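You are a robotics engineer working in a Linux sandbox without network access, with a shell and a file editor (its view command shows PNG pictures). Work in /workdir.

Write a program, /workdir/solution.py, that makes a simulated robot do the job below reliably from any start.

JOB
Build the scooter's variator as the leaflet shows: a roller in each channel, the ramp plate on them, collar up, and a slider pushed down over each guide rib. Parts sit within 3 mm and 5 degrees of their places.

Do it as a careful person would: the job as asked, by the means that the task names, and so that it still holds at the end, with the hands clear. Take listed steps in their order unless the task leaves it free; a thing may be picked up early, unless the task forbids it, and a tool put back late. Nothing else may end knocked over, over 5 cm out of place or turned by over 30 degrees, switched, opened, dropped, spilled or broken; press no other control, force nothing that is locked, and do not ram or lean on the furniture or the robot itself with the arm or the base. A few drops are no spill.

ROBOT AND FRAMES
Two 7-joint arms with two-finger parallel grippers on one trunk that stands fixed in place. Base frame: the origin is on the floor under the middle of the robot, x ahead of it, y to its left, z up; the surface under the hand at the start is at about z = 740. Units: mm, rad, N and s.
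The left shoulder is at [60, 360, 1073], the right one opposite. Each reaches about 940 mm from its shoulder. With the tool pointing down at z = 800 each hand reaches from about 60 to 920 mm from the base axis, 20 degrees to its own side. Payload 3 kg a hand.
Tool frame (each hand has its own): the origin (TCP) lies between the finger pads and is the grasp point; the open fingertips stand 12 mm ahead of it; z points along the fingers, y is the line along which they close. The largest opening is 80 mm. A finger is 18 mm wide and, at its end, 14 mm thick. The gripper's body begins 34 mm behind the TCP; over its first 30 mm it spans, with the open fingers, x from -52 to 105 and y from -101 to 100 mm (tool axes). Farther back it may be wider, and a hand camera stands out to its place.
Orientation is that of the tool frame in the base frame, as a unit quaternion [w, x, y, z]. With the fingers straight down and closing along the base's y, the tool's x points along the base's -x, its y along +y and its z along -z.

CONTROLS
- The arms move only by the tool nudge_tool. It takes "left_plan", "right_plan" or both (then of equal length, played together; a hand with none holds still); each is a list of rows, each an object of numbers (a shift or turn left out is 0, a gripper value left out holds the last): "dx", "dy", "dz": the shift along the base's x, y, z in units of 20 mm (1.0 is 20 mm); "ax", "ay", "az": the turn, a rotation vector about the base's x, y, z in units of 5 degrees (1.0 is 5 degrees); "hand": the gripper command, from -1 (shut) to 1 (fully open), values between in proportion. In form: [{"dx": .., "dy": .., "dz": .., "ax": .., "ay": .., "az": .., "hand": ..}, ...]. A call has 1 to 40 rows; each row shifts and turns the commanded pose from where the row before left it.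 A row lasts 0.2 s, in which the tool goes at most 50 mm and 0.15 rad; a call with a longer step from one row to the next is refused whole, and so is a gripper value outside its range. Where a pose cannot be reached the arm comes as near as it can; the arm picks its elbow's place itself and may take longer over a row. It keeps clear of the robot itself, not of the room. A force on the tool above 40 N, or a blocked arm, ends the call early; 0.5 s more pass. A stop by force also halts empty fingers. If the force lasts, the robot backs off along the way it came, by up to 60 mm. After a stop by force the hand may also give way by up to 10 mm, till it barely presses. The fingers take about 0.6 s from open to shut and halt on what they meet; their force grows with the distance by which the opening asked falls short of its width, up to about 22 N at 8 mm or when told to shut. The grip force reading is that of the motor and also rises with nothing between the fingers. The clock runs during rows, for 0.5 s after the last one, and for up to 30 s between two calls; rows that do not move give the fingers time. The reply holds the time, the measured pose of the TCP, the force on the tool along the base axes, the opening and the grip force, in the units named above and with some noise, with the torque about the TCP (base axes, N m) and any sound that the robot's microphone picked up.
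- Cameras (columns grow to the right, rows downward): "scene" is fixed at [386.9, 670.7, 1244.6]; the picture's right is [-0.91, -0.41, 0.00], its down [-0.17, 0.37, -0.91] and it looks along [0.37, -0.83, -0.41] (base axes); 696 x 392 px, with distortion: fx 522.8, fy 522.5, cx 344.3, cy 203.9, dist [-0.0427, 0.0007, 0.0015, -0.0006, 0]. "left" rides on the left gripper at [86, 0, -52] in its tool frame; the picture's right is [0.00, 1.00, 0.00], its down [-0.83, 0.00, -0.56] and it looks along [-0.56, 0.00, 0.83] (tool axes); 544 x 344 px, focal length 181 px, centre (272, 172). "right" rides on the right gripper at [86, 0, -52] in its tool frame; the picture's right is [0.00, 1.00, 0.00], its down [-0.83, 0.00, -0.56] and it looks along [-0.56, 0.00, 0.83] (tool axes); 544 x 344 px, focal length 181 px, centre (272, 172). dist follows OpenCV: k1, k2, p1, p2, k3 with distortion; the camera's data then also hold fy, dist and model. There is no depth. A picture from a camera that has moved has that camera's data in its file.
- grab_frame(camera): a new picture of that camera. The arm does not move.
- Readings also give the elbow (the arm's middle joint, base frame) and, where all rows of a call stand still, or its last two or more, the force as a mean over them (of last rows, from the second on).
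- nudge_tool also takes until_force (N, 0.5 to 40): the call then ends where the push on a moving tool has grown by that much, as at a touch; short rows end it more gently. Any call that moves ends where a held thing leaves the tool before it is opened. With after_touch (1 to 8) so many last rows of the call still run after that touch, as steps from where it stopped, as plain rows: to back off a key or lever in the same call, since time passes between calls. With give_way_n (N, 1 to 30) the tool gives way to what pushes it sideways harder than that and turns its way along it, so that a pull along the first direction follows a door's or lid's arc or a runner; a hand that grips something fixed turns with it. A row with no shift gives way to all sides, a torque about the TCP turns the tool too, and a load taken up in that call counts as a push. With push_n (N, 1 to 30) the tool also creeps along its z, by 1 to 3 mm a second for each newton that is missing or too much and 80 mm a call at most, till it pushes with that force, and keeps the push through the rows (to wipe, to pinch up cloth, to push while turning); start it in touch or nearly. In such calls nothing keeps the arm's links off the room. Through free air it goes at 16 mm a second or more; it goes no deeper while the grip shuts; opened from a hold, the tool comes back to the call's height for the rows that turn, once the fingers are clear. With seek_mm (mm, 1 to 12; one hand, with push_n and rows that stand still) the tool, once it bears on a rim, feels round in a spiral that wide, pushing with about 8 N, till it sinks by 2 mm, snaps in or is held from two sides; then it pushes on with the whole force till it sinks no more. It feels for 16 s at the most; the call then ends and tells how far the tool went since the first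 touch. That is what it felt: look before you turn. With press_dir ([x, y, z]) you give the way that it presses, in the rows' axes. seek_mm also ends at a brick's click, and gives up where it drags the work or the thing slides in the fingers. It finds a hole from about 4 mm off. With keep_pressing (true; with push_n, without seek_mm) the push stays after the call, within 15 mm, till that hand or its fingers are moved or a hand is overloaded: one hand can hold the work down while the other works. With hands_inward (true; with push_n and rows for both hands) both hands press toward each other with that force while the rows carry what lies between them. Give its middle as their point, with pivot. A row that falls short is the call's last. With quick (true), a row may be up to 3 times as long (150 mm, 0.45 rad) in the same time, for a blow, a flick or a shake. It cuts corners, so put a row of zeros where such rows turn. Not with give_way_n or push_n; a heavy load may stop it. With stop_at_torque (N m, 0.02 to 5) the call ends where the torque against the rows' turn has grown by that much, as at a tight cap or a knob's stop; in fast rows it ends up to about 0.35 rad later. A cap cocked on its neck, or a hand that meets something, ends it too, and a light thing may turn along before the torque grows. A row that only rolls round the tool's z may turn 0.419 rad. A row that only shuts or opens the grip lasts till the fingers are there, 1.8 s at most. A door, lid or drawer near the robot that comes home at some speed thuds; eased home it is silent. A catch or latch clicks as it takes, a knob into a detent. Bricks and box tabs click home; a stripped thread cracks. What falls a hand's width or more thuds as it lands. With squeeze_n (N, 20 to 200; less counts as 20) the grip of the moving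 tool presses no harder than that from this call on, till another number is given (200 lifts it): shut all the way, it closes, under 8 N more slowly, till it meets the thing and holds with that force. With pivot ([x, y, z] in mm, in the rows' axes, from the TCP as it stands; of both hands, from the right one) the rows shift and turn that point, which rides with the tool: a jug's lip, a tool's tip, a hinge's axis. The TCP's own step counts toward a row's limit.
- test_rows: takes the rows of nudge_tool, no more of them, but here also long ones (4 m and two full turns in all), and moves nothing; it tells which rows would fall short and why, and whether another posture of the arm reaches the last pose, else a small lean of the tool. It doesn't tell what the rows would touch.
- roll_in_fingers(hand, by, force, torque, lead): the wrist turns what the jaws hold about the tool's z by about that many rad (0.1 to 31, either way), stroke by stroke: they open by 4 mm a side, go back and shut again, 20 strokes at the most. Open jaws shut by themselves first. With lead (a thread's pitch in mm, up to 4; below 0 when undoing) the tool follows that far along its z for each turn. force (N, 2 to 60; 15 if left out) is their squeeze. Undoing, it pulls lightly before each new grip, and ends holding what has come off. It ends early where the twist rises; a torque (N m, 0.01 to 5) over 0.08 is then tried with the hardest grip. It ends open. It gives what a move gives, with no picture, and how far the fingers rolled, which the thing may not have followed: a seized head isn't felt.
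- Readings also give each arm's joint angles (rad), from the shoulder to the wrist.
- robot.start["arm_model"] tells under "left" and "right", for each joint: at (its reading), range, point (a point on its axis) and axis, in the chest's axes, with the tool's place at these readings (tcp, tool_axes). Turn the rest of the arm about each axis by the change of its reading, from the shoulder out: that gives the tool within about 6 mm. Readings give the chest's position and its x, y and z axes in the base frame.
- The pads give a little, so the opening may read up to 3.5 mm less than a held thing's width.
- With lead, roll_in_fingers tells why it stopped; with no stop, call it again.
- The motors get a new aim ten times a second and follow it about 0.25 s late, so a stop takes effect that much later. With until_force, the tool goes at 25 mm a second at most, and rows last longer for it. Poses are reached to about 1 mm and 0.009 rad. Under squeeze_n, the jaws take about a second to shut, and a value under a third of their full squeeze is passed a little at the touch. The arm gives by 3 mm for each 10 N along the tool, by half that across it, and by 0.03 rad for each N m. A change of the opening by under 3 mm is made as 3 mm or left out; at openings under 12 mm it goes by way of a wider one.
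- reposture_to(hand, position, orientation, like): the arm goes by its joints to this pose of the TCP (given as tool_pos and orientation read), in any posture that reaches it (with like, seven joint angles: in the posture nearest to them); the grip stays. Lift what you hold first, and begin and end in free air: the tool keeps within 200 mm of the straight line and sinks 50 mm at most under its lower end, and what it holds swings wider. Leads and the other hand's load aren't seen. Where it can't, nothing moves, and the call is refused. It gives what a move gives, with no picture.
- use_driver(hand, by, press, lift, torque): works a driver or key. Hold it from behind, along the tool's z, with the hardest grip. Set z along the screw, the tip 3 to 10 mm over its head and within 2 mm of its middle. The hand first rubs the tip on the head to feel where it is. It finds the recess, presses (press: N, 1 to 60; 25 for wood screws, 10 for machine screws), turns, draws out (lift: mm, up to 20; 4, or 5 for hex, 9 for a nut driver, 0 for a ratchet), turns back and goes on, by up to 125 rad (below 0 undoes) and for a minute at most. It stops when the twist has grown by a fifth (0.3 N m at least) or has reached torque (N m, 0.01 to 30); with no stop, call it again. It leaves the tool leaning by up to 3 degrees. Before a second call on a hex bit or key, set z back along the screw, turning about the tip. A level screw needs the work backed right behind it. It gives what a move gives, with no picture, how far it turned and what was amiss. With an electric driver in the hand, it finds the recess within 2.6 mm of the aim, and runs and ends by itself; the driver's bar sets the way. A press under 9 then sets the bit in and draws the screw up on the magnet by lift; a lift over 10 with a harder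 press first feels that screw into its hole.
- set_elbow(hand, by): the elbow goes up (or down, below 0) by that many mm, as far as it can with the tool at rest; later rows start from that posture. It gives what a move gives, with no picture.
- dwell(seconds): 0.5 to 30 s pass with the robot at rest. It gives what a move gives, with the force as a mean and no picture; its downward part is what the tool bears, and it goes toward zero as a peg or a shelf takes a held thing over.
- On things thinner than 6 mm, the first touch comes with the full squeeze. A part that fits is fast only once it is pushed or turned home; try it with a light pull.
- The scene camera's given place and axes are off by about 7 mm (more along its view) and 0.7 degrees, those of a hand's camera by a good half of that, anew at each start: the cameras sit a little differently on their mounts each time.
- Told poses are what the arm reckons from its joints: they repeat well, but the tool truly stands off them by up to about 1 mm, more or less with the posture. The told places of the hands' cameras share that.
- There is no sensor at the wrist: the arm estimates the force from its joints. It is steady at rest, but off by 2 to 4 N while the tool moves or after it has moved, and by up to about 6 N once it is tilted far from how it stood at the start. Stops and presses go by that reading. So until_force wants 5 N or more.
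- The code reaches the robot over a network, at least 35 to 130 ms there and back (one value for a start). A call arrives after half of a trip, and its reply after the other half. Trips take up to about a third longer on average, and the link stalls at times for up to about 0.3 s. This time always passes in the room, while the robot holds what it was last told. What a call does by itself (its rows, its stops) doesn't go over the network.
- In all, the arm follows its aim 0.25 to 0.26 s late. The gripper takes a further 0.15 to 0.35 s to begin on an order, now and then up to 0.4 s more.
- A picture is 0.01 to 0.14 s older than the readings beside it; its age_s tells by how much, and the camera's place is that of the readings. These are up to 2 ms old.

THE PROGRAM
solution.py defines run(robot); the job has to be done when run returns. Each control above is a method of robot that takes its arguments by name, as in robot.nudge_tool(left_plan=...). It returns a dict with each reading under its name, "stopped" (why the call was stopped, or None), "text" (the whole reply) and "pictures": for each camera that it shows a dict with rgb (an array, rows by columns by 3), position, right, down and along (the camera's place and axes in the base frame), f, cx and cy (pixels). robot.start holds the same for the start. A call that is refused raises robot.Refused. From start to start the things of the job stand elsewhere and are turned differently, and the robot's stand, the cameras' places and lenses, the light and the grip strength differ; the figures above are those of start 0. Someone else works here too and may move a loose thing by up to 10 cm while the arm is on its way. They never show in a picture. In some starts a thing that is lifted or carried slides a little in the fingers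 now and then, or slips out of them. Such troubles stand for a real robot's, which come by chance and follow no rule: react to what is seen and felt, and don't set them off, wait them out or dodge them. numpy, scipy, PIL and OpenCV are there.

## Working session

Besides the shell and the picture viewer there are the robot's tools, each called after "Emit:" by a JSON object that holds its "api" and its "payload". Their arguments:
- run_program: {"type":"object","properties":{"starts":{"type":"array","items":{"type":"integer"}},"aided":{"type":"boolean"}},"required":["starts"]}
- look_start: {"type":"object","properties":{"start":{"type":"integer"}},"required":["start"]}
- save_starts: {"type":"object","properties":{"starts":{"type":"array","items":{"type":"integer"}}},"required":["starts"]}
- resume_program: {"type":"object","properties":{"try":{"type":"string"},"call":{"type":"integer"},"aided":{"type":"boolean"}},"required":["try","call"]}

Start 0 reads:
time: 0.0
left_tool_pos: [561.0, 213.1, 1062.6]
left_orientation: [0.0, 0.0, 1.0, 0.0]
left_ft_force: [0.0, 0.0, 0.0]
left_wrist_torque: [0.0, 0.0, 0.0]
left_finger_gap: 79.9
left_finger_force: 0.0
left_joint angles: [0.199, -0.066, 0.086, 2.171, 0.007, 1.037, 0.281]
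left_elbow: [118.0, 340.8, 1393.9]
right_tool_pos: [596.9, -282.1, 1073.7]
right_orientation: [0.0, 0.0, 1.0, 0.0]
right_ft_force: [0.0, 0.0, 0.0]
right_wrist_torque: [0.0, 0.0, 0.0]
right_finger_gap: 79.9
right_finger_force: 0.0
right_joint angles: [0.096, -0.016, 0.047, 2.08, 0.0, 1.077, 0.143]
right_elbow: [136.9, -349.0, 1390.0]
chest position: [0.1, 0.0, 1072.9]
chest axes: [[1.0, 0.0, 0.0], [0.0, 1.0, 0.0], [0.0, 0.0, 1.0]]
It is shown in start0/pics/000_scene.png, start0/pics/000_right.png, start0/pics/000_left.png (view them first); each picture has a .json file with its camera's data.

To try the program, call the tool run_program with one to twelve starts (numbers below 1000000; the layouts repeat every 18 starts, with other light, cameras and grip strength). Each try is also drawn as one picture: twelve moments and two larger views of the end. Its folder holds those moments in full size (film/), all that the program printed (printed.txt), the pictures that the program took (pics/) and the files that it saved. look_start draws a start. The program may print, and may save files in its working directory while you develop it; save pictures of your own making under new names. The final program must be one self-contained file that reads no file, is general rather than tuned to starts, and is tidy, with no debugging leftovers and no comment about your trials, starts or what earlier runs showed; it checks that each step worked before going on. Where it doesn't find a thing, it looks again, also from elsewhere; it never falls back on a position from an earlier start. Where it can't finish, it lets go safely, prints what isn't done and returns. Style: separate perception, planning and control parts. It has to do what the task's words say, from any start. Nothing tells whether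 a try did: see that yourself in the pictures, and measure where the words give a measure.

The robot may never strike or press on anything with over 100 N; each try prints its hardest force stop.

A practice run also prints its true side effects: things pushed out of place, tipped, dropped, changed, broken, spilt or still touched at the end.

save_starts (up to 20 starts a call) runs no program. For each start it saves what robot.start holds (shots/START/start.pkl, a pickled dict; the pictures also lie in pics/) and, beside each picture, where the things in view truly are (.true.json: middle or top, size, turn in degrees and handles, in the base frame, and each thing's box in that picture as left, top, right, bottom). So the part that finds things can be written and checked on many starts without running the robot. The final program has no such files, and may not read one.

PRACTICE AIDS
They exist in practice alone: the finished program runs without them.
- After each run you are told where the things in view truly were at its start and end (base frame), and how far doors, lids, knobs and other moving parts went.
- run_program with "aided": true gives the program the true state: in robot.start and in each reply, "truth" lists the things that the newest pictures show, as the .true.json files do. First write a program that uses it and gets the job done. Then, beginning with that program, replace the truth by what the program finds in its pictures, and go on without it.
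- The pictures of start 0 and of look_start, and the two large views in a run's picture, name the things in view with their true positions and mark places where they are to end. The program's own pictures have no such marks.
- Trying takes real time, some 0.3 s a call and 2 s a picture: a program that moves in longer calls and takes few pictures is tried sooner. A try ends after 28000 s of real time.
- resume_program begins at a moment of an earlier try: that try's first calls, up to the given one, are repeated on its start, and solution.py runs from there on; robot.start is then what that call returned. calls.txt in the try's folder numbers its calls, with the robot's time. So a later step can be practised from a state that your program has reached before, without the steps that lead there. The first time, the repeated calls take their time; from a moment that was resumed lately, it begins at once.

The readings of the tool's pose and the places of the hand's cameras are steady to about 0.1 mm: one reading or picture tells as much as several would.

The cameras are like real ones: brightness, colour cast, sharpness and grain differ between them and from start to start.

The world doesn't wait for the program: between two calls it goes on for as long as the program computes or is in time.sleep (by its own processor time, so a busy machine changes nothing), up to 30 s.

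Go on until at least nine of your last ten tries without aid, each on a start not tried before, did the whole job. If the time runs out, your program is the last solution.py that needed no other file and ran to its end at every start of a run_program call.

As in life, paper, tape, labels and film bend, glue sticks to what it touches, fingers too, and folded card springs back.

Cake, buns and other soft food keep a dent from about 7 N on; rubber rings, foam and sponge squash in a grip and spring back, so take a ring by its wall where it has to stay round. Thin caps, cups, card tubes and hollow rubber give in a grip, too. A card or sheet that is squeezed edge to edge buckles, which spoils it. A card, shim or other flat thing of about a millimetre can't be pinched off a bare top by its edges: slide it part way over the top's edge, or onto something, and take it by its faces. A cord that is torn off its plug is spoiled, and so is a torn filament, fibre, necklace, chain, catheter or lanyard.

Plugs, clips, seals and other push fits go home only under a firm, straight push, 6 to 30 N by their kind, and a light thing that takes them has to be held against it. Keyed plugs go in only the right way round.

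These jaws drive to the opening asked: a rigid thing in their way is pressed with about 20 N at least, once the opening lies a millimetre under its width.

```bash
cd /workdir; ls -laR . | head -50; cat start0/pics/*.json; nproc; free -g; python3 -c "import cv2, scipy, numpy, sys; print(cv2.__version__, scipy.__version__, numpy.__version__, sys.version)"
```

```text
.:
total 16
drwxr-xr-x  4 agent agent 4096 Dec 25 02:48 .
drwxr-xr-x 22 root  root  4096 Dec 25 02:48 ..
drwxr-xr-x  2 agent agent 4096 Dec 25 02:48 pics
drwxr-xr-x  3 agent agent 4096 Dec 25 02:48 start0

./pics:
total 8
drwxr-xr-x 2 agent agent 4096 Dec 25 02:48 .
drwxr-xr-x 4 agent agent 4096 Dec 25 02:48 ..

./start0:
total 12
drwxr-xr-x 3 agent agent 4096 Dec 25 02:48 .
drwxr-xr-x 4 agent agent 4096 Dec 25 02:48 ..
drwxr-xr-x 2 agent agent 4096 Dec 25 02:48 pics

./start0/pics:
total 960
drwxr-xr-x 2 agent agent   4096 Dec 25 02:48 .
drwxr-xr-x 3 agent agent   4096 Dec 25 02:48 ..
-rw-r--r-- 1 agent agent    194 Jan  1  1970 000_left.json
-rw-r--r-- 1 agent agent 259557 Jan  1  1970 000_left.png
-rw-r--r-- 1 agent agent    192 Jan  1  1970 000_right.json
-rw-r--r-- 1 agent agent 271981 Jan  1  1970 000_right.png
-rw-r--r-- 1 agent agent    275 Jan  1  1970 000_scene.json
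-rw-r--r-- 1 agent agent 422599 Jan  1  1970 000_scene.png
{"position": [474.2, 212.9, 1115.4], "right": [-0.0002, 1.0, -0.001], "down": [0.8259, 0.0007, 0.5638], "along": [0.5638, -0.0006, -0.8259], "f": 180.7, "cx": 272.0, "cy": 172.0, "age_s": 0.109}{"position": [511.6, -282.0, 1126.2], "right": [0.0002, 1.0, -0.0011], "down": [0.8264, 0.0005, 0.563], "along": [0.563, -0.001, -0.8264], "f": 180.7, "cx": 272.0, "cy": 172.0, "age_s": 0.122}{"position": [386.9, 670.7, 1244.6], "right": [-0.9118, -0.4105, 0.0], "down": [-0.1684, 0.3741, -0.912], "along": [0.3744, -0.8316, -0.4103], "f": 522.8, "cx": 344.3, "cy": 203.9, "fy": 522.5, "dist": [-0.0427, 0.0007, 0.0015, -0.0006, 0], "model": "radial", "age_s": 0.123}2
               total        used        free      shared  buff/cache   available
Mem:               3           0           3           0           0           3
Swap:              0           0           0
4.12.0 1.16.1 2.3.5 3.13.15 (main, Aug  5 2026, 12:25:43) [GCC 15.3.0]
```

View /workdir/start0/pics/000_scene.png

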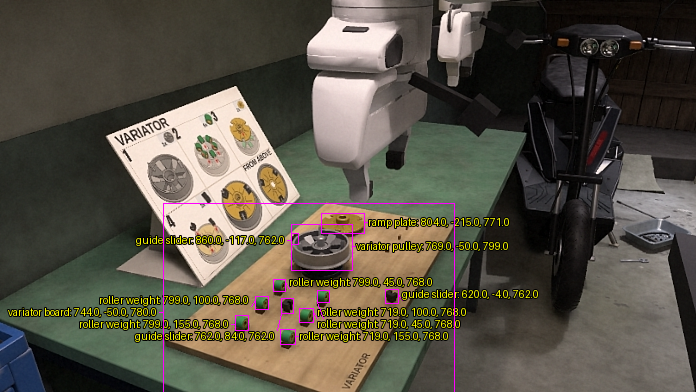

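View /workdir/start0/pics/000_right.png

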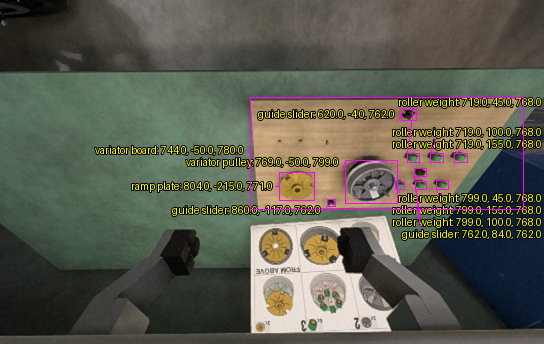

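View /workdir/start0/pics/000_left.png

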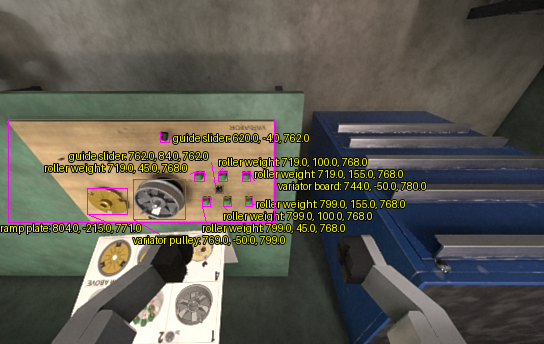

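Emit:
{"api": "save_starts", "payload": {"starts": [0,1,2,3,4,5,6,7,8,9,10,11,12,13,14,15,16,17]}}

```text
shots/0: start.pkl, pics/000_scene.true.json, pics/000_right.true.json, pics/000_left.true.json
shots/1: start.pkl, pics/000_scene.true.json, pics/000_right.true.json, pics/000_left.true.json
shots/2: start.pkl, pics/000_scene.true.json, pics/000_right.true.json, pics/000_left.true.json
shots/3: start.pkl, pics/000_scene.true.json, pics/000_right.true.json, pics/000_left.true.json
shots/4: start.pkl, pics/000_scene.true.json, pics/000_right.true.json, pics/000_left.true.json
shots/5: start.pkl, pics/000_scene.true.json, pics/000_right.true.json, pics/000_left.true.json
shots/6: start.pkl, pics/000_scene.true.json, pics/000_right.true.json, pics/000_left.true.json
shots/7: start.pkl, pics/000_scene.true.json, pics/000_right.true.json, pics/000_left.true.json
shots/8: start.pkl, pics/000_scene.true.json, pics/000_right.true.json, pics/000_left.true.json
shots/9: start.pkl, pics/000_scene.true.json, pics/000_right.true.json, pics/000_left.true.json
shots/10: start.pkl, pics/000_scene.true.json, pics/000_right.true.json, pics/000_left.true.json
shots/11: start.pkl, pics/000_scene.true.json, pics/000_right.true.json, pics/000_left.true.json
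shots/12: start.pkl, pics/000_scene.true.json, pics/000_right.true.json, pics/000_left.true.json
shots/13: start.pkl, pics/000_scene.true.json, pics/000_right.true.json, pics/000_left.true.json
shots/14: start.pkl, pics/000_scene.true.json, pics/000_right.true.json, pics/000_left.true.json
shots/15: start.pkl, pics/000_scene.true.json, pics/000_right.true.json, pics/000_left.true.json
shots/16: start.pkl, pics/000_scene.true.json, pics/000_right.true.json, pics/000_left.true.json
shots/17: start.pkl, pics/000_scene.true.json, pics/000_right.true.json, pics/000_left.true.json
```

```bash
cd /workdir; ls -R shots/0; cat shots/0/pics/000_scene.true.json; echo; python3 -c "
import pickle
s=pickle.load(open('shots/0/start.pkl','rb'))
for k,v in s.items():
    if k=='pictures':
        for c,p in v.items(): print(c,{a:(b if a!='rgb' else b.shape) for a,b in p.items()})
    else: print(k,v)
"
```

```text
shots/0:
pics
start.pkl

shots/0/pics:
000_left.json
000_left.png
000_left.true.json
000_right.json
000_right.png
000_right.true.json
000_scene.json
000_scene.png
000_scene.true.json
{"time_s": 0.0, "things": [{"name": "roller weight", "centre": [799.0, 155.0, 768.0], "size": [18.0, 18.0, 14.0], "yaw": -90.0, "tilt": 90, "foot_top_z": [759.0, 777.0], "box": [235, 315, 248, 330]}, {"name": "roller weight", "centre": [799.0, 100.0, 768.0], "size": [18.0, 18.0, 14.0], "yaw": -90.0, "tilt": 90, "foot_top_z": [759.0, 777.0], "box": [255, 296, 268, 309]}, {"name": "roller weight", "centre": [799.0, 45.0, 768.0], "size": [18.0, 18.0, 14.0], "yaw": -90.0, "tilt": 90, "foot_top_z": [759.0, 777.0], "box": [273, 279, 285, 291]}, {"name": "roller weight", "centre": [719.0, 155.0, 768.0], "size": [18.0, 18.0, 14.0], "yaw": -90.0, "tilt": 90, "foot_top_z": [759.0, 777.0], "box": [280, 329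, 295, 344]}, {"name": "roller weight", "centre": [719.0, 100.0, 768.0], "size": [18.0, 18.0, 14.0], "yaw": -90.0, "tilt": 90, "foot_top_z": [759.0, 777.0], "box": [299, 308, 313, 322]}, {"name": "roller weight", "centre": [719.0, 45.0, 768.0], "size": [18.0, 18.0, 14.0], "yaw": -90.0, "tilt": 90, "foot_top_z": [759.0, 777.0], "box": [317, 290, 329, 302]}, {"name": "ramp plate", "centre": [804.0, -215.0, 771.0], "size": [90.0, 89.0, 15.0], "yaw": -50.0, "tilt": 0, "foot_top_z": [764.0, 779.0], "box": [321, 213, 364, 233]}, {"name": "guide slider", "centre": [762.0, 84.0, 762.0], "size": [12.0, 17.0, 17.0], "yaw": 179.0, "tilt": 0, "foot_top_z": [754.0, 771.0], "box": [281, 298, 293, 313]}, {"name": "guide slider", "centre": [860.0, -117.0, 762.0], "size": [12.0, 17.0, 17.0], "yaw": 4.0, "tilt": 0, "foot_top_z": [754.0, 771.0], "box": [291, 233, 298, 244]}, {"name": "guide slider", "centre": [620.0, -4.0, 762.0], "size": [12.0, 17.0, 17.0], "yaw": -111.0, "tilt": 0, "foot_top_z": [754.0, 771.0], "box": [385, 289, 398, 303]}, {"name": "variator pulley", "centre": [769.0, -50.0, 799.0], "size": [108.0, 108.0, 45.0], "yaw": -90.0, "tilt": 0, "foot_top_z": [776.0, 821.0], "box": [291, 224, 352, 270]}, {"name": "variator board", "centre": [744.0, -50.0, 780.0], "size": [540.0, 300.0, 80.0], "yaw": -90.0, "tilt": 0, "foot_top_z": [740.0, 820.0], "box": [163, 203, 454, 408]}]}
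stopped None
text time: 0.0
left_tool_pos: [561.0, 213.1, 1062.6]
left_orientation: [0.0, 0.0, 1.0, 0.0]
left_ft_force: [0.0, 0.0, 0.0]
left_wrist_torque: [0.0, 0.0, 0.0]
left_finger_gap: 79.9
left_finger_force: 0.0
left_joint angles: [0.199, -0.066, 0.086, 2.171, 0.007, 1.037, 0.281]
left_elbow: [118.0, 340.8, 1393.9]
right_tool_pos: [596.9, -282.1, 1073.7]
right_orientation: [0.0, 0.0, 1.0, 0.0]
right_ft_force: [0.0, 0.0, 0.0]
right_wrist_torque: [0.0, 0.0, 0.0]
right_finger_gap: 79.9
right_finger_force: 0.0
right_joint angles: [0.096, -0.016, 0.047, 2.08, 0.0, 1.077, 0.143]
right_elbow: [136.9, -349.0, 1390.0]
chest position: [0.1, 0.0, 1072.9]
chest axes: [[1.0, 0.0, 0.0], [0.0, 1.0, 0.0], [0.0, 0.0, 1.0]]
time 0.0
left_tool_pos [561.0, 213.1, 1062.6]
left_orientation [0.0, 0.0, 1.0, 0.0]
left_ft_force [0.0, 0.0, 0.0]
left_wrist_torque [0.0, 0.0, 0.0]
left_finger_gap 79.9
left_finger_force 0.0
left_joint angles [0.199, -0.066, 0.086, 2.171, 0.007, 1.037, 0.281]
left_elbow [118.0, 340.8, 1393.9]
right_tool_pos [596.9, -282.1, 1073.7]
right_orientation [0.0, 0.0, 1.0, 0.0]
right_ft_force [0.0, 0.0, 0.0]
right_wrist_torque [0.0, 0.0, 0.0]
right_finger_gap 79.9
right_finger_force 0.0
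right_joint angles [0.096, -0.016, 0.047, 2.08, 0.0, 1.077, 0.143]
right_elbow [136.9, -349.0, 1390.0]
chest position [0.1, 0.0, 1072.9]
chest axes [[1.0, 0.0, 0.0], [0.0, 1.0, 0.0], [0.0, 0.0, 1.0]]
scene {'position': array([ 386.9,  670.7, 1244.6]), 'right': array([-0.9118, -0.4105,  0.    ]), 'down': array([-0.1684,  0.3741, -0.912 ]), 'along': array([ 0.3744, -0.8316, -0.4103]), 'f': 522.8, 'cx': 344.3, 'cy': 203.9, 'fy': 522.5, 'dist': array([-0.0427,  0.0007,  0.0015, -0.0006,  0.    ]), 'model': 'radial', 'age_s': 0.123, 'rgb': (392, 696, 3)}
right {'position': array([ 511.6, -282. , 1126.2]), 'right': array([ 2.0e-04,  1.0e+00, -1.1e-03]), 'down': array([8.264e-01, 5.000e-04, 5.630e-01]), 'along': array([ 0.563 , -0.001 , -0.8264]), 'f': 180.7, 'cx': 272.0, 'cy': 172.0, 'age_s': 0.122, 'rgb': (344, 544, 3)}
left {'position': array([ 474.2,  212.9, 1115.4]), 'right': array([-2.e-04,  1.e+00, -1.e-03]), 'down': array([8.259e-01, 7.000e-04, 5.638e-01]), 'along': array([ 5.638e-01, -6.000e-04, -8.259e-01]), 'f': 180.7, 'cx': 272.0, 'cy': 172.0, 'age_s': 0.109, 'rgb': (344, 544, 3)}
arm_model {'left': {'at': [0.19879, -0.06685, 0.08535, 2.17067, 0.00646, 1.03725, 0.281], 'range': [[-2.86234, 2.86234], [-1.72788, 1.72788], [-2.86234, 2.86234], [0.10472, 3.03687], [-2.86234, 2.86234], [-0.57596, 3.12414], [-3.64774, 2.07694]], 'point': [[60.0, 360.0, 0.0], [60.0, 360.0, 0.0], [39.3, 364.2, 315.3], [118.3, 341.1, 320.8], [476.2, 237.4, 196.7], [476.2, 237.4, 196.7], [560.8, 213.1, 89.7]], 'axis': [[0.0, 0.0, -1.0], [0.1974, 0.9803, 0.0], [0.0656, -0.0132, -0.9978], [0.28, 0.96, 0.0057], [-0.8276, 0.2384, 0.5083], [0.2769, 0.9609, 0.0001], [-0.0004, 0.0, 1.0]], 'slides': [False, False, False, False, False, False, False], 'tcp': [560.9, 213.1, -10.3], 'tool_axes': [[-1.0,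 -0.0004, -0.0004], [-0.0004, 1.0, 0.0], [0.0004, 0.0, -1.0]]}, 'right': {'at': [0.09687, -0.01623, 0.04747, 2.08096, 0.00087, 1.07722, 0.14347], 'range': [[-2.86234, 2.86234], [-1.72788, 1.72788], [-2.86234, 2.86234], [0.10472, 3.03687], [-2.86234, 2.86234], [-0.57596, 3.12414], [-3.64774, 2.07694]], 'point': [[60.0, -360.0, 0.0], [60.0, -360.0, 0.0], [54.9, -360.5, 316.0], [136.5, -348.6, 317.3], [509.8, -294.5, 207.9], [509.8, -294.5, 207.9], [596.9, -281.9, 100.8]], 'axis': [[0.0, 0.0, 1.0], [-0.0967, 0.9953, 0.0], [-0.0161, -0.0016, 0.9999], [-0.1437, 0.9896, -0.0008], [0.8714, 0.1262, -0.4741], [-0.1434, 0.9897, -0.0001], [-0.0004, -0.0001, -1.0]], 'slides': [False, False, False, False, False, False, False], 'tcp': [596.9, -281.9, 0.8], 'tool_axes': [[-1.0, -0.0003, 0.0004], [-0.0003, 1.0, -0.0001], [-0.0004, -0.0001, -1.0]]}}
```

```bash
cd /workdir; python3 -c "
import pickle,cv2,numpy as np
s=pickle.load(open('shots/0/start.pkl','rb'))
im=s['pictures']['scene']['rgb'][:,:,::-1]
cv2.imwrite('pics/a.png',cv2.resize(im[70:392,90:470],None,fx=4,fy=4,interpolation=cv2.INTER_CUBIC))
"
```

```text
(no output)
```

View /workdir/pics/a.png

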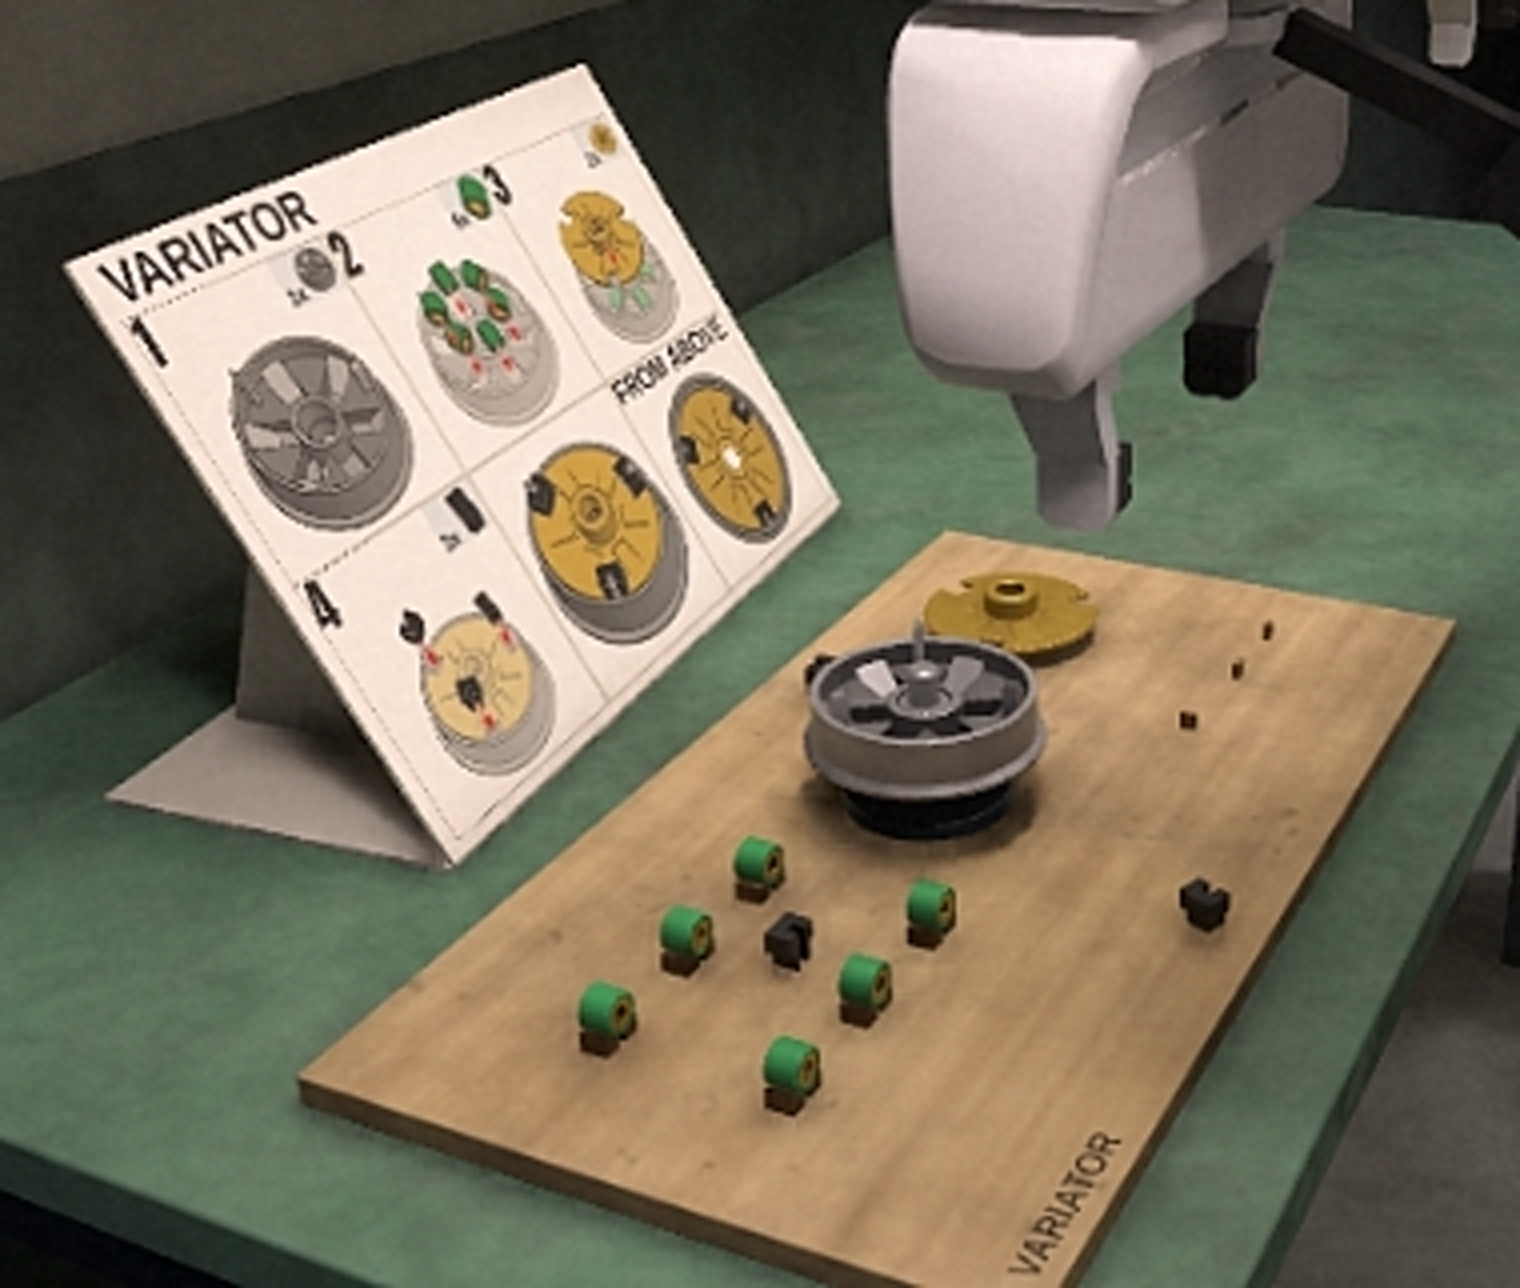

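```bash
cd /workdir; python3 -c "
import json,pickle
for i in range(18):
    th={}
    s=pickle.load(open(f'shots/{i}/start.pkl','rb'))
    print('---',i,s['left_tool_pos'],s['right_tool_pos'],s['chest position'],s['pictures']['scene']['position'])
    for c in ['scene','left','right']:
        for t in json.load(open(f'shots/{i}/pics/000_{c}.true.json'))['things']:
            th[(t['name'],tuple(t['centre']))]=t
    for k in sorted(th):
        t=th[k]; print('  ',t['name'],t['centre'],t['size'],t['yaw'],t['tilt'])
"
```

```text
--- 0 [561.0, 213.1, 1062.6] [596.9, -282.1, 1073.7] [0.1, 0.0, 1072.9] [ 386.9  670.7 1244.6]
   guide slider [620.0, -4.0, 762.0] [12.0, 17.0, 17.0] -111.0 0
   guide slider [762.0, 84.0, 762.0] [12.0, 17.0, 17.0] 179.0 0
   guide slider [860.0, -117.0, 762.0] [12.0, 17.0, 17.0] 4.0 0
   ramp plate [804.0, -215.0, 771.0] [90.0, 89.0, 15.0] -50.0 0
   roller weight [719.0, 45.0, 768.0] [18.0, 18.0, 14.0] -90.0 90
   roller weight [719.0, 100.0, 768.0] [18.0, 18.0, 14.0] -90.0 90
   roller weight [719.0, 155.0, 768.0] [18.0, 18.0, 14.0] -90.0 90
   roller weight [799.0, 45.0, 768.0] [18.0, 18.0, 14.0] -90.0 90
   roller weight [799.0, 100.0, 768.0] [18.0, 18.0, 14.0] -90.0 90
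   roller weight [799.0, 155.0, 768.0] [18.0, 18.0, 14.0] -90.0 90
   variator board [744.0, -50.0, 780.0] [540.0, 300.0, 80.0] -90.0 0
   variator pulley [769.0, -50.0, 799.0] [108.0, 108.0, 45.0] -90.0 0
--- 1 [480.1, 263.6, 1108.6] [537.7, -209.4, 1054.2] [-0.0, -0.0, 1072.9] [ 646.8  595.4 1533.3]
   guide slider [635.0, -151.0, 762.0] [12.0, 17.0, 17.0] -41.0 0
   guide slider [693.0, -251.0, 762.0] [12.0, 17.0, 17.0] -14.0 0
   guide slider [887.0, 160.0, 762.0] [12.0, 17.0, 17.0] -137.0 0
   ramp plate [804.0, -165.0, 771.0] [90.0, 89.0, 15.0] -50.0 0
   roller weight [719.0, 95.0, 768.0] [18.0, 18.0, 14.0] -90.0 90
   roller weight [719.0, 150.0, 768.0] [18.0, 18.0, 14.0] -90.0 90
   roller weight [719.0, 205.0, 768.0] [18.0, 18.0, 14.0] -90.0 90
   roller weight [799.0, 95.0, 768.0] [18.0, 18.0, 14.0] -90.0 90
   roller weight [799.0, 150.0, 768.0] [18.0, 18.0, 14.0] -90.0 90
   roller weight [799.0, 205.0, 768.0] [18.0, 18.0, 14.0] -90.0 90
   variator board [744.0, 0.0, 780.0] [540.0, 300.0, 80.0] -90.0 0
   variator pulley [769.0, 0.0, 799.0] [108.0, 108.0, 45.0] -90.0 0
--- 2 [524.3, 244.9, 1023.3] [525.7, -205.6, 1100.0] [-0.0, 0.1, 1073.1] [ 393.   657.1 1153.9]
   guide slider [659.0, -213.0, 762.0] [12.0, 17.0, 17.0] -144.0 0
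   guide slider [760.0, 112.0, 762.0] [12.0, 17.0, 17.0] -16.0 0
   guide slider [799.0, -318.0, 762.0] [12.0, 17.0, 17.0] -16.0 0
   ramp plate [804.0, -215.0, 771.0] [90.0, 89.0, 15.0] -50.0 0
   roller weight [719.0, 45.0, 768.0] [18.0, 18.0, 14.0] -90.0 90
   roller weight [719.0, 100.0, 768.0] [18.0, 18.0, 14.0] -90.0 90
   roller weight [719.0, 155.0, 768.0] [18.0, 18.0, 14.0] -90.0 90
   roller weight [799.0, 45.0, 768.0] [18.0, 18.0, 14.0] -90.0 90
   roller weight [799.0, 100.0, 768.0] [18.0, 18.0, 14.0] -90.0 90
   roller weight [799.0, 155.0, 768.0] [18.0, 18.0, 14.0] -90.0 90
   variator board [744.0, -50.0, 780.0] [540.0, 300.0, 80.0] -90.0 0
   variator pulley [769.0, -50.0, 799.0] [108.0, 108.0, 45.0] -90.0 0
--- 3 [582.3, 278.8, 1089.6] [584.6, -230.0, 1127.6] [-0.1, -0.2, 1072.8] [ 251.5  676.3 1149.5]
   guide slider [615.0, -167.0, 762.0] [12.0, 17.0, 17.0] -24.0 0
   guide slider [713.0, -123.0, 762.0] [12.0, 17.0, 17.0] -83.0 0
   guide slider [870.0, 110.0, 762.0] [12.0, 17.0, 17.0] 136.0 0
   ramp plate [804.0, -215.0, 771.0] [90.0, 89.0, 15.0] -50.0 0
   roller weight [719.0, 45.0, 768.0] [18.0, 18.0, 14.0] -90.0 90
   roller weight [719.0, 100.0, 768.0] [18.0, 18.0, 14.0] -90.0 90
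   roller weight [719.0, 155.0, 768.0] [18.0, 18.0, 14.0] -90.0 90
   roller weight [799.0, 45.0, 768.0] [18.0, 18.0, 14.0] -90.0 90
   roller weight [799.0, 100.0, 768.0] [18.0, 18.0, 14.0] -90.0 90
   roller weight [799.0, 155.0, 768.0] [18.0, 18.0, 14.0] -90.0 90
   variator pulley [769.0, -50.0, 799.0] [108.0, 108.0, 45.0] -90.0 0
--- 4 [475.6, 307.2, 1047.0] [623.1, -196.0, 1126.1] [-0.1, -0.0, 1073.1] [ 594.4  541.3 1589. ]
   guide slider [600.0, 133.0, 762.0] [12.0, 17.0, 17.0] 133.0 0
   guide slider [682.0, -176.0, 762.0] [12.0, 17.0, 17.0] 41.0 0
   guide slider [771.0, -21.0, 762.0] [12.0, 17.0, 17.0] 22.0 0
   ramp plate [804.0, -115.0, 771.0] [90.0, 89.0, 15.0] -50.0 0
   roller weight [719.0, 145.0, 768.0] [18.0, 18.0, 14.0] -90.0 90
   roller weight [719.0, 200.0, 768.0] [18.0, 18.0, 14.0] -90.0 90
   roller weight [719.0, 255.0, 768.0] [18.0, 18.0, 14.0] -90.0 90
   roller weight [799.0, 145.0, 768.0] [18.0, 18.0, 14.0] -90.0 90
   roller weight [799.0, 200.0, 768.0] [18.0, 18.0, 14.0] -90.0 90
   roller weight [799.0, 255.0, 768.0] [18.0, 18.0, 14.0] -90.0 90
   variator pulley [769.0, 50.0, 799.0] [108.0, 108.0, 45.0] -90.0 0
--- 5 [467.7, 307.3, 1098.8] [515.8, -133.0, 1089.6] [-0.1, 0.2, 1072.9] [ 561.5  790.8 1273.1]
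   guide slider [618.0, -189.0, 762.0] [12.0, 17.0, 17.0] 178.0 0
   guide slider [636.0, 212.0, 762.0] [12.0, 17.0, 17.0] 104.0 0
   guide slider [760.0, -248.0, 746.0] [12.0, 17.0, 17.0] 123.0 90
   ramp plate [804.0, -115.0, 771.0] [90.0, 89.0, 15.0] -50.0 0
   roller weight [719.0, 145.0, 768.0] [18.0, 18.0, 14.0] -90.0 90
   roller weight [719.0, 200.0, 768.0] [18.0, 18.0, 14.0] -90.0 90
   roller weight [719.0, 255.0, 768.0] [18.0, 18.0, 14.0] -90.0 90
   roller weight [799.0, 145.0, 768.0] [18.0, 18.0, 14.0] -90.0 90
   roller weight [799.0, 200.0, 768.0] [18.0, 18.0, 14.0] -90.0 90
   roller weight [799.0, 255.0, 768.0] [18.0, 18.0, 14.0] -90.0 90
   variator pulley [769.0, 50.0, 799.0] [108.0, 108.0, 45.0] -90.0 0
--- 6 [547.5, 307.0, 1076.5] [506.9, -140.4, 1130.0] [0.2, -0.2, 1072.9] [ 334.9  705.9 1088.9]
   guide slider [619.0, -312.0, 762.0] [12.0, 17.0, 17.0] -130.0 0
   guide slider [621.0, 117.0, 762.0] [12.0, 17.0, 17.0] -10.0 0
   guide slider [691.0, -53.0, 762.0] [12.0, 17.0, 17.0] 130.0 0
   ramp plate [804.0, -215.0, 771.0] [90.0, 89.0, 15.0] -50.0 0
   roller weight [719.0, 45.0, 768.0] [18.0, 18.0, 14.0] -90.0 90
   roller weight [719.0, 100.0, 768.0] [18.0, 18.0, 14.0] -90.0 90
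   roller weight [719.0, 155.0, 768.0] [18.0, 18.0, 14.0] -90.0 90
   roller weight [799.0, 45.0, 768.0] [18.0, 18.0, 14.0] -90.0 90
   roller weight [799.0, 100.0, 768.0] [18.0, 18.0, 14.0] -90.0 90
   roller weight [799.0, 155.0, 768.0] [18.0, 18.0, 14.0] -90.0 90
   variator pulley [769.0, -50.0, 799.0] [108.0, 108.0, 45.0] -90.0 0
--- 7 [636.8, 219.4, 1103.8] [487.0, -202.8, 1070.7] [-0.1, 0.1, 1073.1] [ 369.5  670.6 1075.7]
   guide slider [575.0, -68.0, 746.0] [12.0, 17.0, 17.0] -12.0 90
   guide slider [630.0, -305.0, 762.0] [12.0, 17.0, 17.0] -102.0 0
   guide slider [890.0, -214.0, 762.0] [12.0, 17.0, 17.0] -31.0 0
   ramp plate [804.0, -215.0, 771.0] [90.0, 89.0, 15.0] -50.0 0
   roller weight [719.0, 45.0, 768.0] [18.0, 18.0, 14.0] -90.0 90
   roller weight [719.0, 100.0, 768.0] [18.0, 18.0, 14.0] -90.0 90
   roller weight [719.0, 155.0, 768.0] [18.0, 18.0, 14.0] -90.0 90
   roller weight [799.0, 45.0, 768.0] [18.0, 18.0, 14.0] -90.0 90
   roller weight [799.0, 100.0, 768.0] [18.0, 18.0, 14.0] -90.0 90
   roller weight [799.0, 155.0, 768.0] [18.0, 18.0, 14.0] -90.0 90
   variator board [744.0, -50.0, 780.0] [540.0, 300.0, 80.0] -90.0 0
   variator pulley [769.0, -50.0, 799.0] [108.0, 108.0, 45.0] -90.0 0
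--- 8 [639.9, 167.2, 1125.1] [457.1, -289.1, 1095.9] [0.0, 0.1, 1072.9] [ 466.2  622.6 1175.1]
   guide slider [564.0, -408.0, 748.0] [12.0, 17.0, 17.0] 108.0 90
   guide slider [670.0, -24.0, 762.0] [12.0, 17.0, 17.0] 154.0 0
   guide slider [710.0, -410.0, 762.0] [12.0, 17.0, 17.0] -64.0 0
   ramp plate [804.0, -315.0, 771.0] [90.0, 89.0, 15.0] -50.0 0
   roller weight [719.0, -55.0, 768.0] [18.0, 18.0, 14.0] -90.0 90
   roller weight [719.0, 0.0, 768.0] [18.0, 18.0, 14.0] -90.0 90
   roller weight [719.0, 55.0, 768.0] [18.0, 18.0, 14.0] -90.0 90
   roller weight [799.0, -55.0, 768.0] [18.0, 18.0, 14.0] -90.0 90
   roller weight [799.0, 0.0, 768.0] [18.0, 18.0, 14.0] -90.0 90
   roller weight [799.0, 55.0, 768.0] [18.0, 18.0, 14.0] -90.0 90
--- 9 [599.7, 329.7, 1126.8] [531.1, -171.7, 1089.1] [-0.1, 0.2, 1072.9] [ 226.9  531.5 1384.5]
   guide slider [617.0, -256.0, 762.0] [12.0, 17.0, 17.0] -175.0 0
   guide slider [676.0, 25.0, 762.0] [12.0, 17.0, 17.0] -31.0 0
   guide slider [699.0, -161.0, 762.0] [12.0, 17.0, 17.0] 7.0 0
   ramp plate [804.0, -165.0, 771.0] [90.0, 89.0, 15.0] -50.0 0
   roller weight [719.0, 95.0, 768.0] [18.0, 18.0, 14.0] -90.0 90
   roller weight [719.0, 150.0, 768.0] [18.0, 18.0, 14.0] -90.0 90
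   roller weight [719.0, 205.0, 768.0] [18.0, 18.0, 14.0] -90.0 90
   roller weight [799.0, 95.0, 768.0] [18.0, 18.0, 14.0] -90.0 90
   roller weight [799.0, 150.0, 768.0] [18.0, 18.0, 14.0] -90.0 90
   roller weight [799.0, 205.0, 768.0] [18.0, 18.0, 14.0] -90.0 90
   variator board [744.0, 0.0, 780.0] [540.0, 300.0, 80.0] -90.0 0
   variator pulley [769.0, 0.0, 799.0] [108.0, 108.0, 45.0] -90.0 0
--- 10 [652.7, 233.3, 1102.2] [481.9, -208.8, 1070.3] [-0.1, 0.1, 1073.2] [ 293.   606.9 1199.6]
   guide slider [667.0, -119.0, 762.0] [12.0, 17.0, 17.0] -172.0 0
   guide slider [765.0, 72.0, 762.0] [12.0, 17.0, 17.0] -124.0 0
   guide slider [887.0, -46.0, 762.0] [12.0, 17.0, 17.0] -33.0 0
   ramp plate [804.0, -165.0, 771.0] [90.0, 89.0, 15.0] -50.0 0
   roller weight [719.0, 95.0, 768.0] [18.0, 18.0, 14.0] -90.0 90
   roller weight [719.0, 150.0, 768.0] [18.0, 18.0, 14.0] -90.0 90
   roller weight [719.0, 205.0, 768.0] [18.0, 18.0, 14.0] -90.0 90
   roller weight [799.0, 95.0, 768.0] [18.0, 18.0, 14.0] -90.0 90
   roller weight [799.0, 150.0, 768.0] [18.0, 18.0, 14.0] -90.0 90
   roller weight [799.0, 205.0, 768.0] [18.0, 18.0, 14.0] -90.0 90
   variator board [744.0, 0.0, 780.0] [540.0, 300.0, 80.0] -90.0 0
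   variator pulley [769.0, 0.0, 799.0] [108.0, 108.0, 45.0] -90.0 0
--- 11 [506.4, 161.5, 1047.8] [611.6, -321.6, 1118.9] [0.0, -0.1, 1073.1] [ 498.2  612.  1232.2]
   guide slider [628.0, -40.0, 762.0] [12.0, 17.0, 17.0] 155.0 0
   guide slider [639.0, -173.0, 762.0] [12.0, 17.0, 17.0] -102.0 0
   guide slider [860.0, -20.0, 762.0] [12.0, 17.0, 17.0] -97.0 0
   ramp plate [804.0, -215.0, 771.0] [90.0, 89.0, 15.0] -50.0 0
   roller weight [719.0, 45.0, 768.0] [18.0, 18.0, 14.0] -90.0 90
   roller weight [719.0, 100.0, 768.0] [18.0, 18.0, 14.0] -90.0 90
   roller weight [719.0, 155.0, 768.0] [18.0, 18.0, 14.0] -90.0 90
   roller weight [799.0, 45.0, 768.0] [18.0, 18.0, 14.0] -90.0 90
   roller weight [799.0, 100.0, 768.0] [18.0, 18.0, 14.0] -90.0 90
   roller weight [799.0, 155.0, 768.0] [18.0, 18.0, 14.0] -90.0 90
   variator board [744.0, -50.0, 780.0] [540.0, 300.0, 80.0] -90.0 0
   variator pulley [769.0, -50.0, 799.0] [108.0, 108.0, 45.0] -90.0 0
--- 12 [526.6, 191.2, 1032.6] [597.4, -292.8, 1031.1] [0.1, -0.0, 1073.1] [ 754.7  706.9 1125.1]
   guide slider [721.0, -187.0, 762.0] [12.0, 17.0, 17.0] -164.0 0
   guide slider [821.0, -308.0, 762.0] [12.0, 17.0, 17.0] -154.0 0
   guide slider [868.0, 68.0, 762.0] [12.0, 17.0, 17.0] 10.0 0
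   ramp plate [804.0, -215.0, 771.0] [90.0, 89.0, 15.0] -50.0 0
   roller weight [719.0, 45.0, 768.0] [18.0, 18.0, 14.0] -90.0 90
   roller weight [719.0, 100.0, 768.0] [18.0, 18.0, 14.0] -90.0 90
   roller weight [719.0, 155.0, 768.0] [18.0, 18.0, 14.0] -90.0 90
   roller weight [799.0, 45.0, 768.0] [18.0, 18.0, 14.0] -90.0 90
   roller weight [799.0, 100.0, 768.0] [18.0, 18.0, 14.0] -90.0 90
   roller weight [799.0, 155.0, 768.0] [18.0, 18.0, 14.0] -90.0 90
   variator board [744.0, -50.0, 780.0] [540.0, 300.0, 80.0] -90.0 0
   variator pulley [769.0, -50.0, 799.0] [108.0, 108.0, 45.0] -90.0 0
--- 13 [602.7, 212.8, 1108.8] [485.4, -261.1, 1031.1] [-0.1, 0.1, 1073.1] [ 429.9  625.4 1271.6]
   guide slider [622.0, 21.0, 762.0] [12.0, 17.0, 17.0] -105.0 0
   guide slider [631.0, -74.0, 762.0] [12.0, 17.0, 17.0] 100.0 0
   guide slider [909.0, -231.0, 746.0] [12.0, 17.0, 17.0] -135.0 90
   ramp plate [804.0, -265.0, 771.0] [90.0, 89.0, 15.0] -50.0 0
   roller weight [719.0, -5.0, 768.0] [18.0, 18.0, 14.0] -90.0 90
   roller weight [719.0, 50.0, 768.0] [18.0, 18.0, 14.0] -90.0 90
   roller weight [719.0, 105.0, 768.0] [18.0, 18.0, 14.0] -90.0 90
   roller weight [799.0, -5.0, 768.0] [18.0, 18.0, 14.0] -90.0 90
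   roller weight [799.0, 50.0, 768.0] [18.0, 18.0, 14.0] -90.0 90
   roller weight [799.0, 105.0, 768.0] [18.0, 18.0, 14.0] -90.0 90
   variator board [744.0, -100.0, 780.0] [540.0, 300.0, 80.0] -90.0 0
   variator pulley [769.0, -100.0, 799.0] [108.0, 108.0, 45.0] -90.0 0
--- 14 [519.4, 181.7, 1124.6] [640.6, -269.7, 1106.5] [0.1, -0.1, 1073.1] [ 272.7  578.  1251.9]
   guide slider [640.0, -199.0, 762.0] [12.0, 17.0, 17.0] 47.0 0
   guide slider [644.0, -150.0, 762.0] [12.0, 17.0, 17.0] 60.0 0
   guide slider [645.0, -263.0, 762.0] [12.0, 17.0, 17.0] -59.0 0
   ramp plate [804.0, -165.0, 771.0] [90.0, 89.0, 15.0] -50.0 0
   roller weight [719.0, 95.0, 768.0] [18.0, 18.0, 14.0] -90.0 90
   roller weight [719.0, 150.0, 768.0] [18.0, 18.0, 14.0] -90.0 90
   roller weight [719.0, 205.0, 768.0] [18.0, 18.0, 14.0] -90.0 90
   roller weight [799.0, 95.0, 768.0] [18.0, 18.0, 14.0] -90.0 90
   roller weight [799.0, 150.0, 768.0] [18.0, 18.0, 14.0] -90.0 90
   roller weight [799.0, 205.0, 768.0] [18.0, 18.0, 14.0] -90.0 90
   variator pulley [769.0, 0.0, 799.0] [108.0, 108.0, 45.0] -90.0 0
--- 15 [550.0, 200.0, 1077.3] [516.2, -355.5, 1097.2] [0.2, -0.1, 1073.1] [ 266.8  560.  1112.3]
   guide slider [632.0, -332.0, 762.0] [12.0, 17.0, 17.0] -29.0 0
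   guide slider [662.0, -164.0, 762.0] [12.0, 17.0, 17.0] 121.0 0
   guide slider [686.0, -102.0, 762.0] [12.0, 17.0, 17.0] -46.0 0
   ramp plate [804.0, -315.0, 771.0] [90.0, 89.0, 15.0] -50.0 0
   roller weight [719.0, -55.0, 768.0] [18.0, 18.0, 14.0] -90.0 90
   roller weight [719.0, 0.0, 768.0] [18.0, 18.0, 14.0] -90.0 90
   roller weight [719.0, 55.0, 768.0] [18.0, 18.0, 14.0] -90.0 90
   roller weight [799.0, -55.0, 768.0] [18.0, 18.0, 14.0] -90.0 90
   roller weight [799.0, 0.0, 768.0] [18.0, 18.0, 14.0] -90.0 90
   roller weight [799.0, 55.0, 768.0] [18.0, 18.0, 14.0] -90.0 90
   variator pulley [769.0, -150.0, 799.0] [108.0, 108.0, 45.0] -90.0 0
--- 16 [537.6, 305.0, 1127.5] [602.3, -187.5, 1083.8] [0.0, 0.1, 1072.9] [ 519.4  790.7 1185.1]
   guide slider [599.0, -55.0, 762.0] [12.0, 17.0, 17.0] -27.0 0
   guide slider [825.0, -207.0, 762.0] [12.0, 17.0, 17.0] 69.0 0
   guide slider [869.0, 41.0, 762.0] [12.0, 17.0, 17.0] -125.0 0
   ramp plate [804.0, -115.0, 771.0] [90.0, 89.0, 15.0] -50.0 0
   roller weight [719.0, 145.0, 768.0] [18.0, 18.0, 14.0] -90.0 90
   roller weight [719.0, 200.0, 768.0] [18.0, 18.0, 14.0] -90.0 90
   roller weight [719.0, 255.0, 768.0] [18.0, 18.0, 14.0] -90.0 90
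   roller weight [799.0, 145.0, 768.0] [18.0, 18.0, 14.0] -90.0 90
   roller weight [799.0, 200.0, 768.0] [18.0, 18.0, 14.0] -90.0 90
   roller weight [799.0, 255.0, 768.0] [18.0, 18.0, 14.0] -90.0 90
   variator board [744.0, 50.0, 780.0] [540.0, 300.0, 80.0] -90.0 0
   variator pulley [769.0, 50.0, 799.0] [108.0, 108.0, 45.0] -90.0 0
--- 17 [600.6, 318.7, 1053.2] [508.4, -268.2, 1131.4] [-0.0, 0.0, 1073.1] [ 236.2 -628.7 1229.7]
   guide slider [586.0, 21.0, 748.0] [12.0, 17.0, 17.0] 176.0 90
   guide slider [601.0, -79.0, 762.0] [12.0, 17.0, 17.0] 143.0 0
   guide slider [639.0, -17.0, 762.0] [12.0, 17.0, 17.0] 67.0 0
   ramp plate [804.0, -215.0, 771.0] [90.0, 89.0, 15.0] -50.0 0
   roller weight [719.0, 45.0, 768.0] [18.0, 18.0, 14.0] -90.0 90
   roller weight [719.0, 100.0, 768.0] [18.0, 18.0, 14.0] -90.0 90
   roller weight [719.0, 155.0, 768.0] [18.0, 18.0, 14.0] -90.0 90
   roller weight [799.0, 45.0, 768.0] [18.0, 18.0, 14.0] -90.0 90
   roller weight [799.0, 100.0, 768.0] [18.0, 18.0, 14.0] -90.0 90
   roller weight [799.0, 155.0, 768.0] [18.0, 18.0, 14.0] -90.0 90
```

```bash
cd /workdir; python3 -c "
import pickle,cv2,numpy as np
ims=[]
for i in range(18):
    s=pickle.load(open(f'shots/{i}/start.pkl','rb'))
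    im=s['pictures']['scene']['rgb'][:,:,::-1].copy()
    cv2.putText(im,str(i),(10,30),0,1,(0,255,255),2)
    ims.append(im)
for k in range(2):
  cv2.imwrite(f'pics/m{k}.png',np.vstack([np.hstack(ims[9*k+3*r:9*k+3*r+3]) for r in range(3)]))
"
```

```text
(no output)
```

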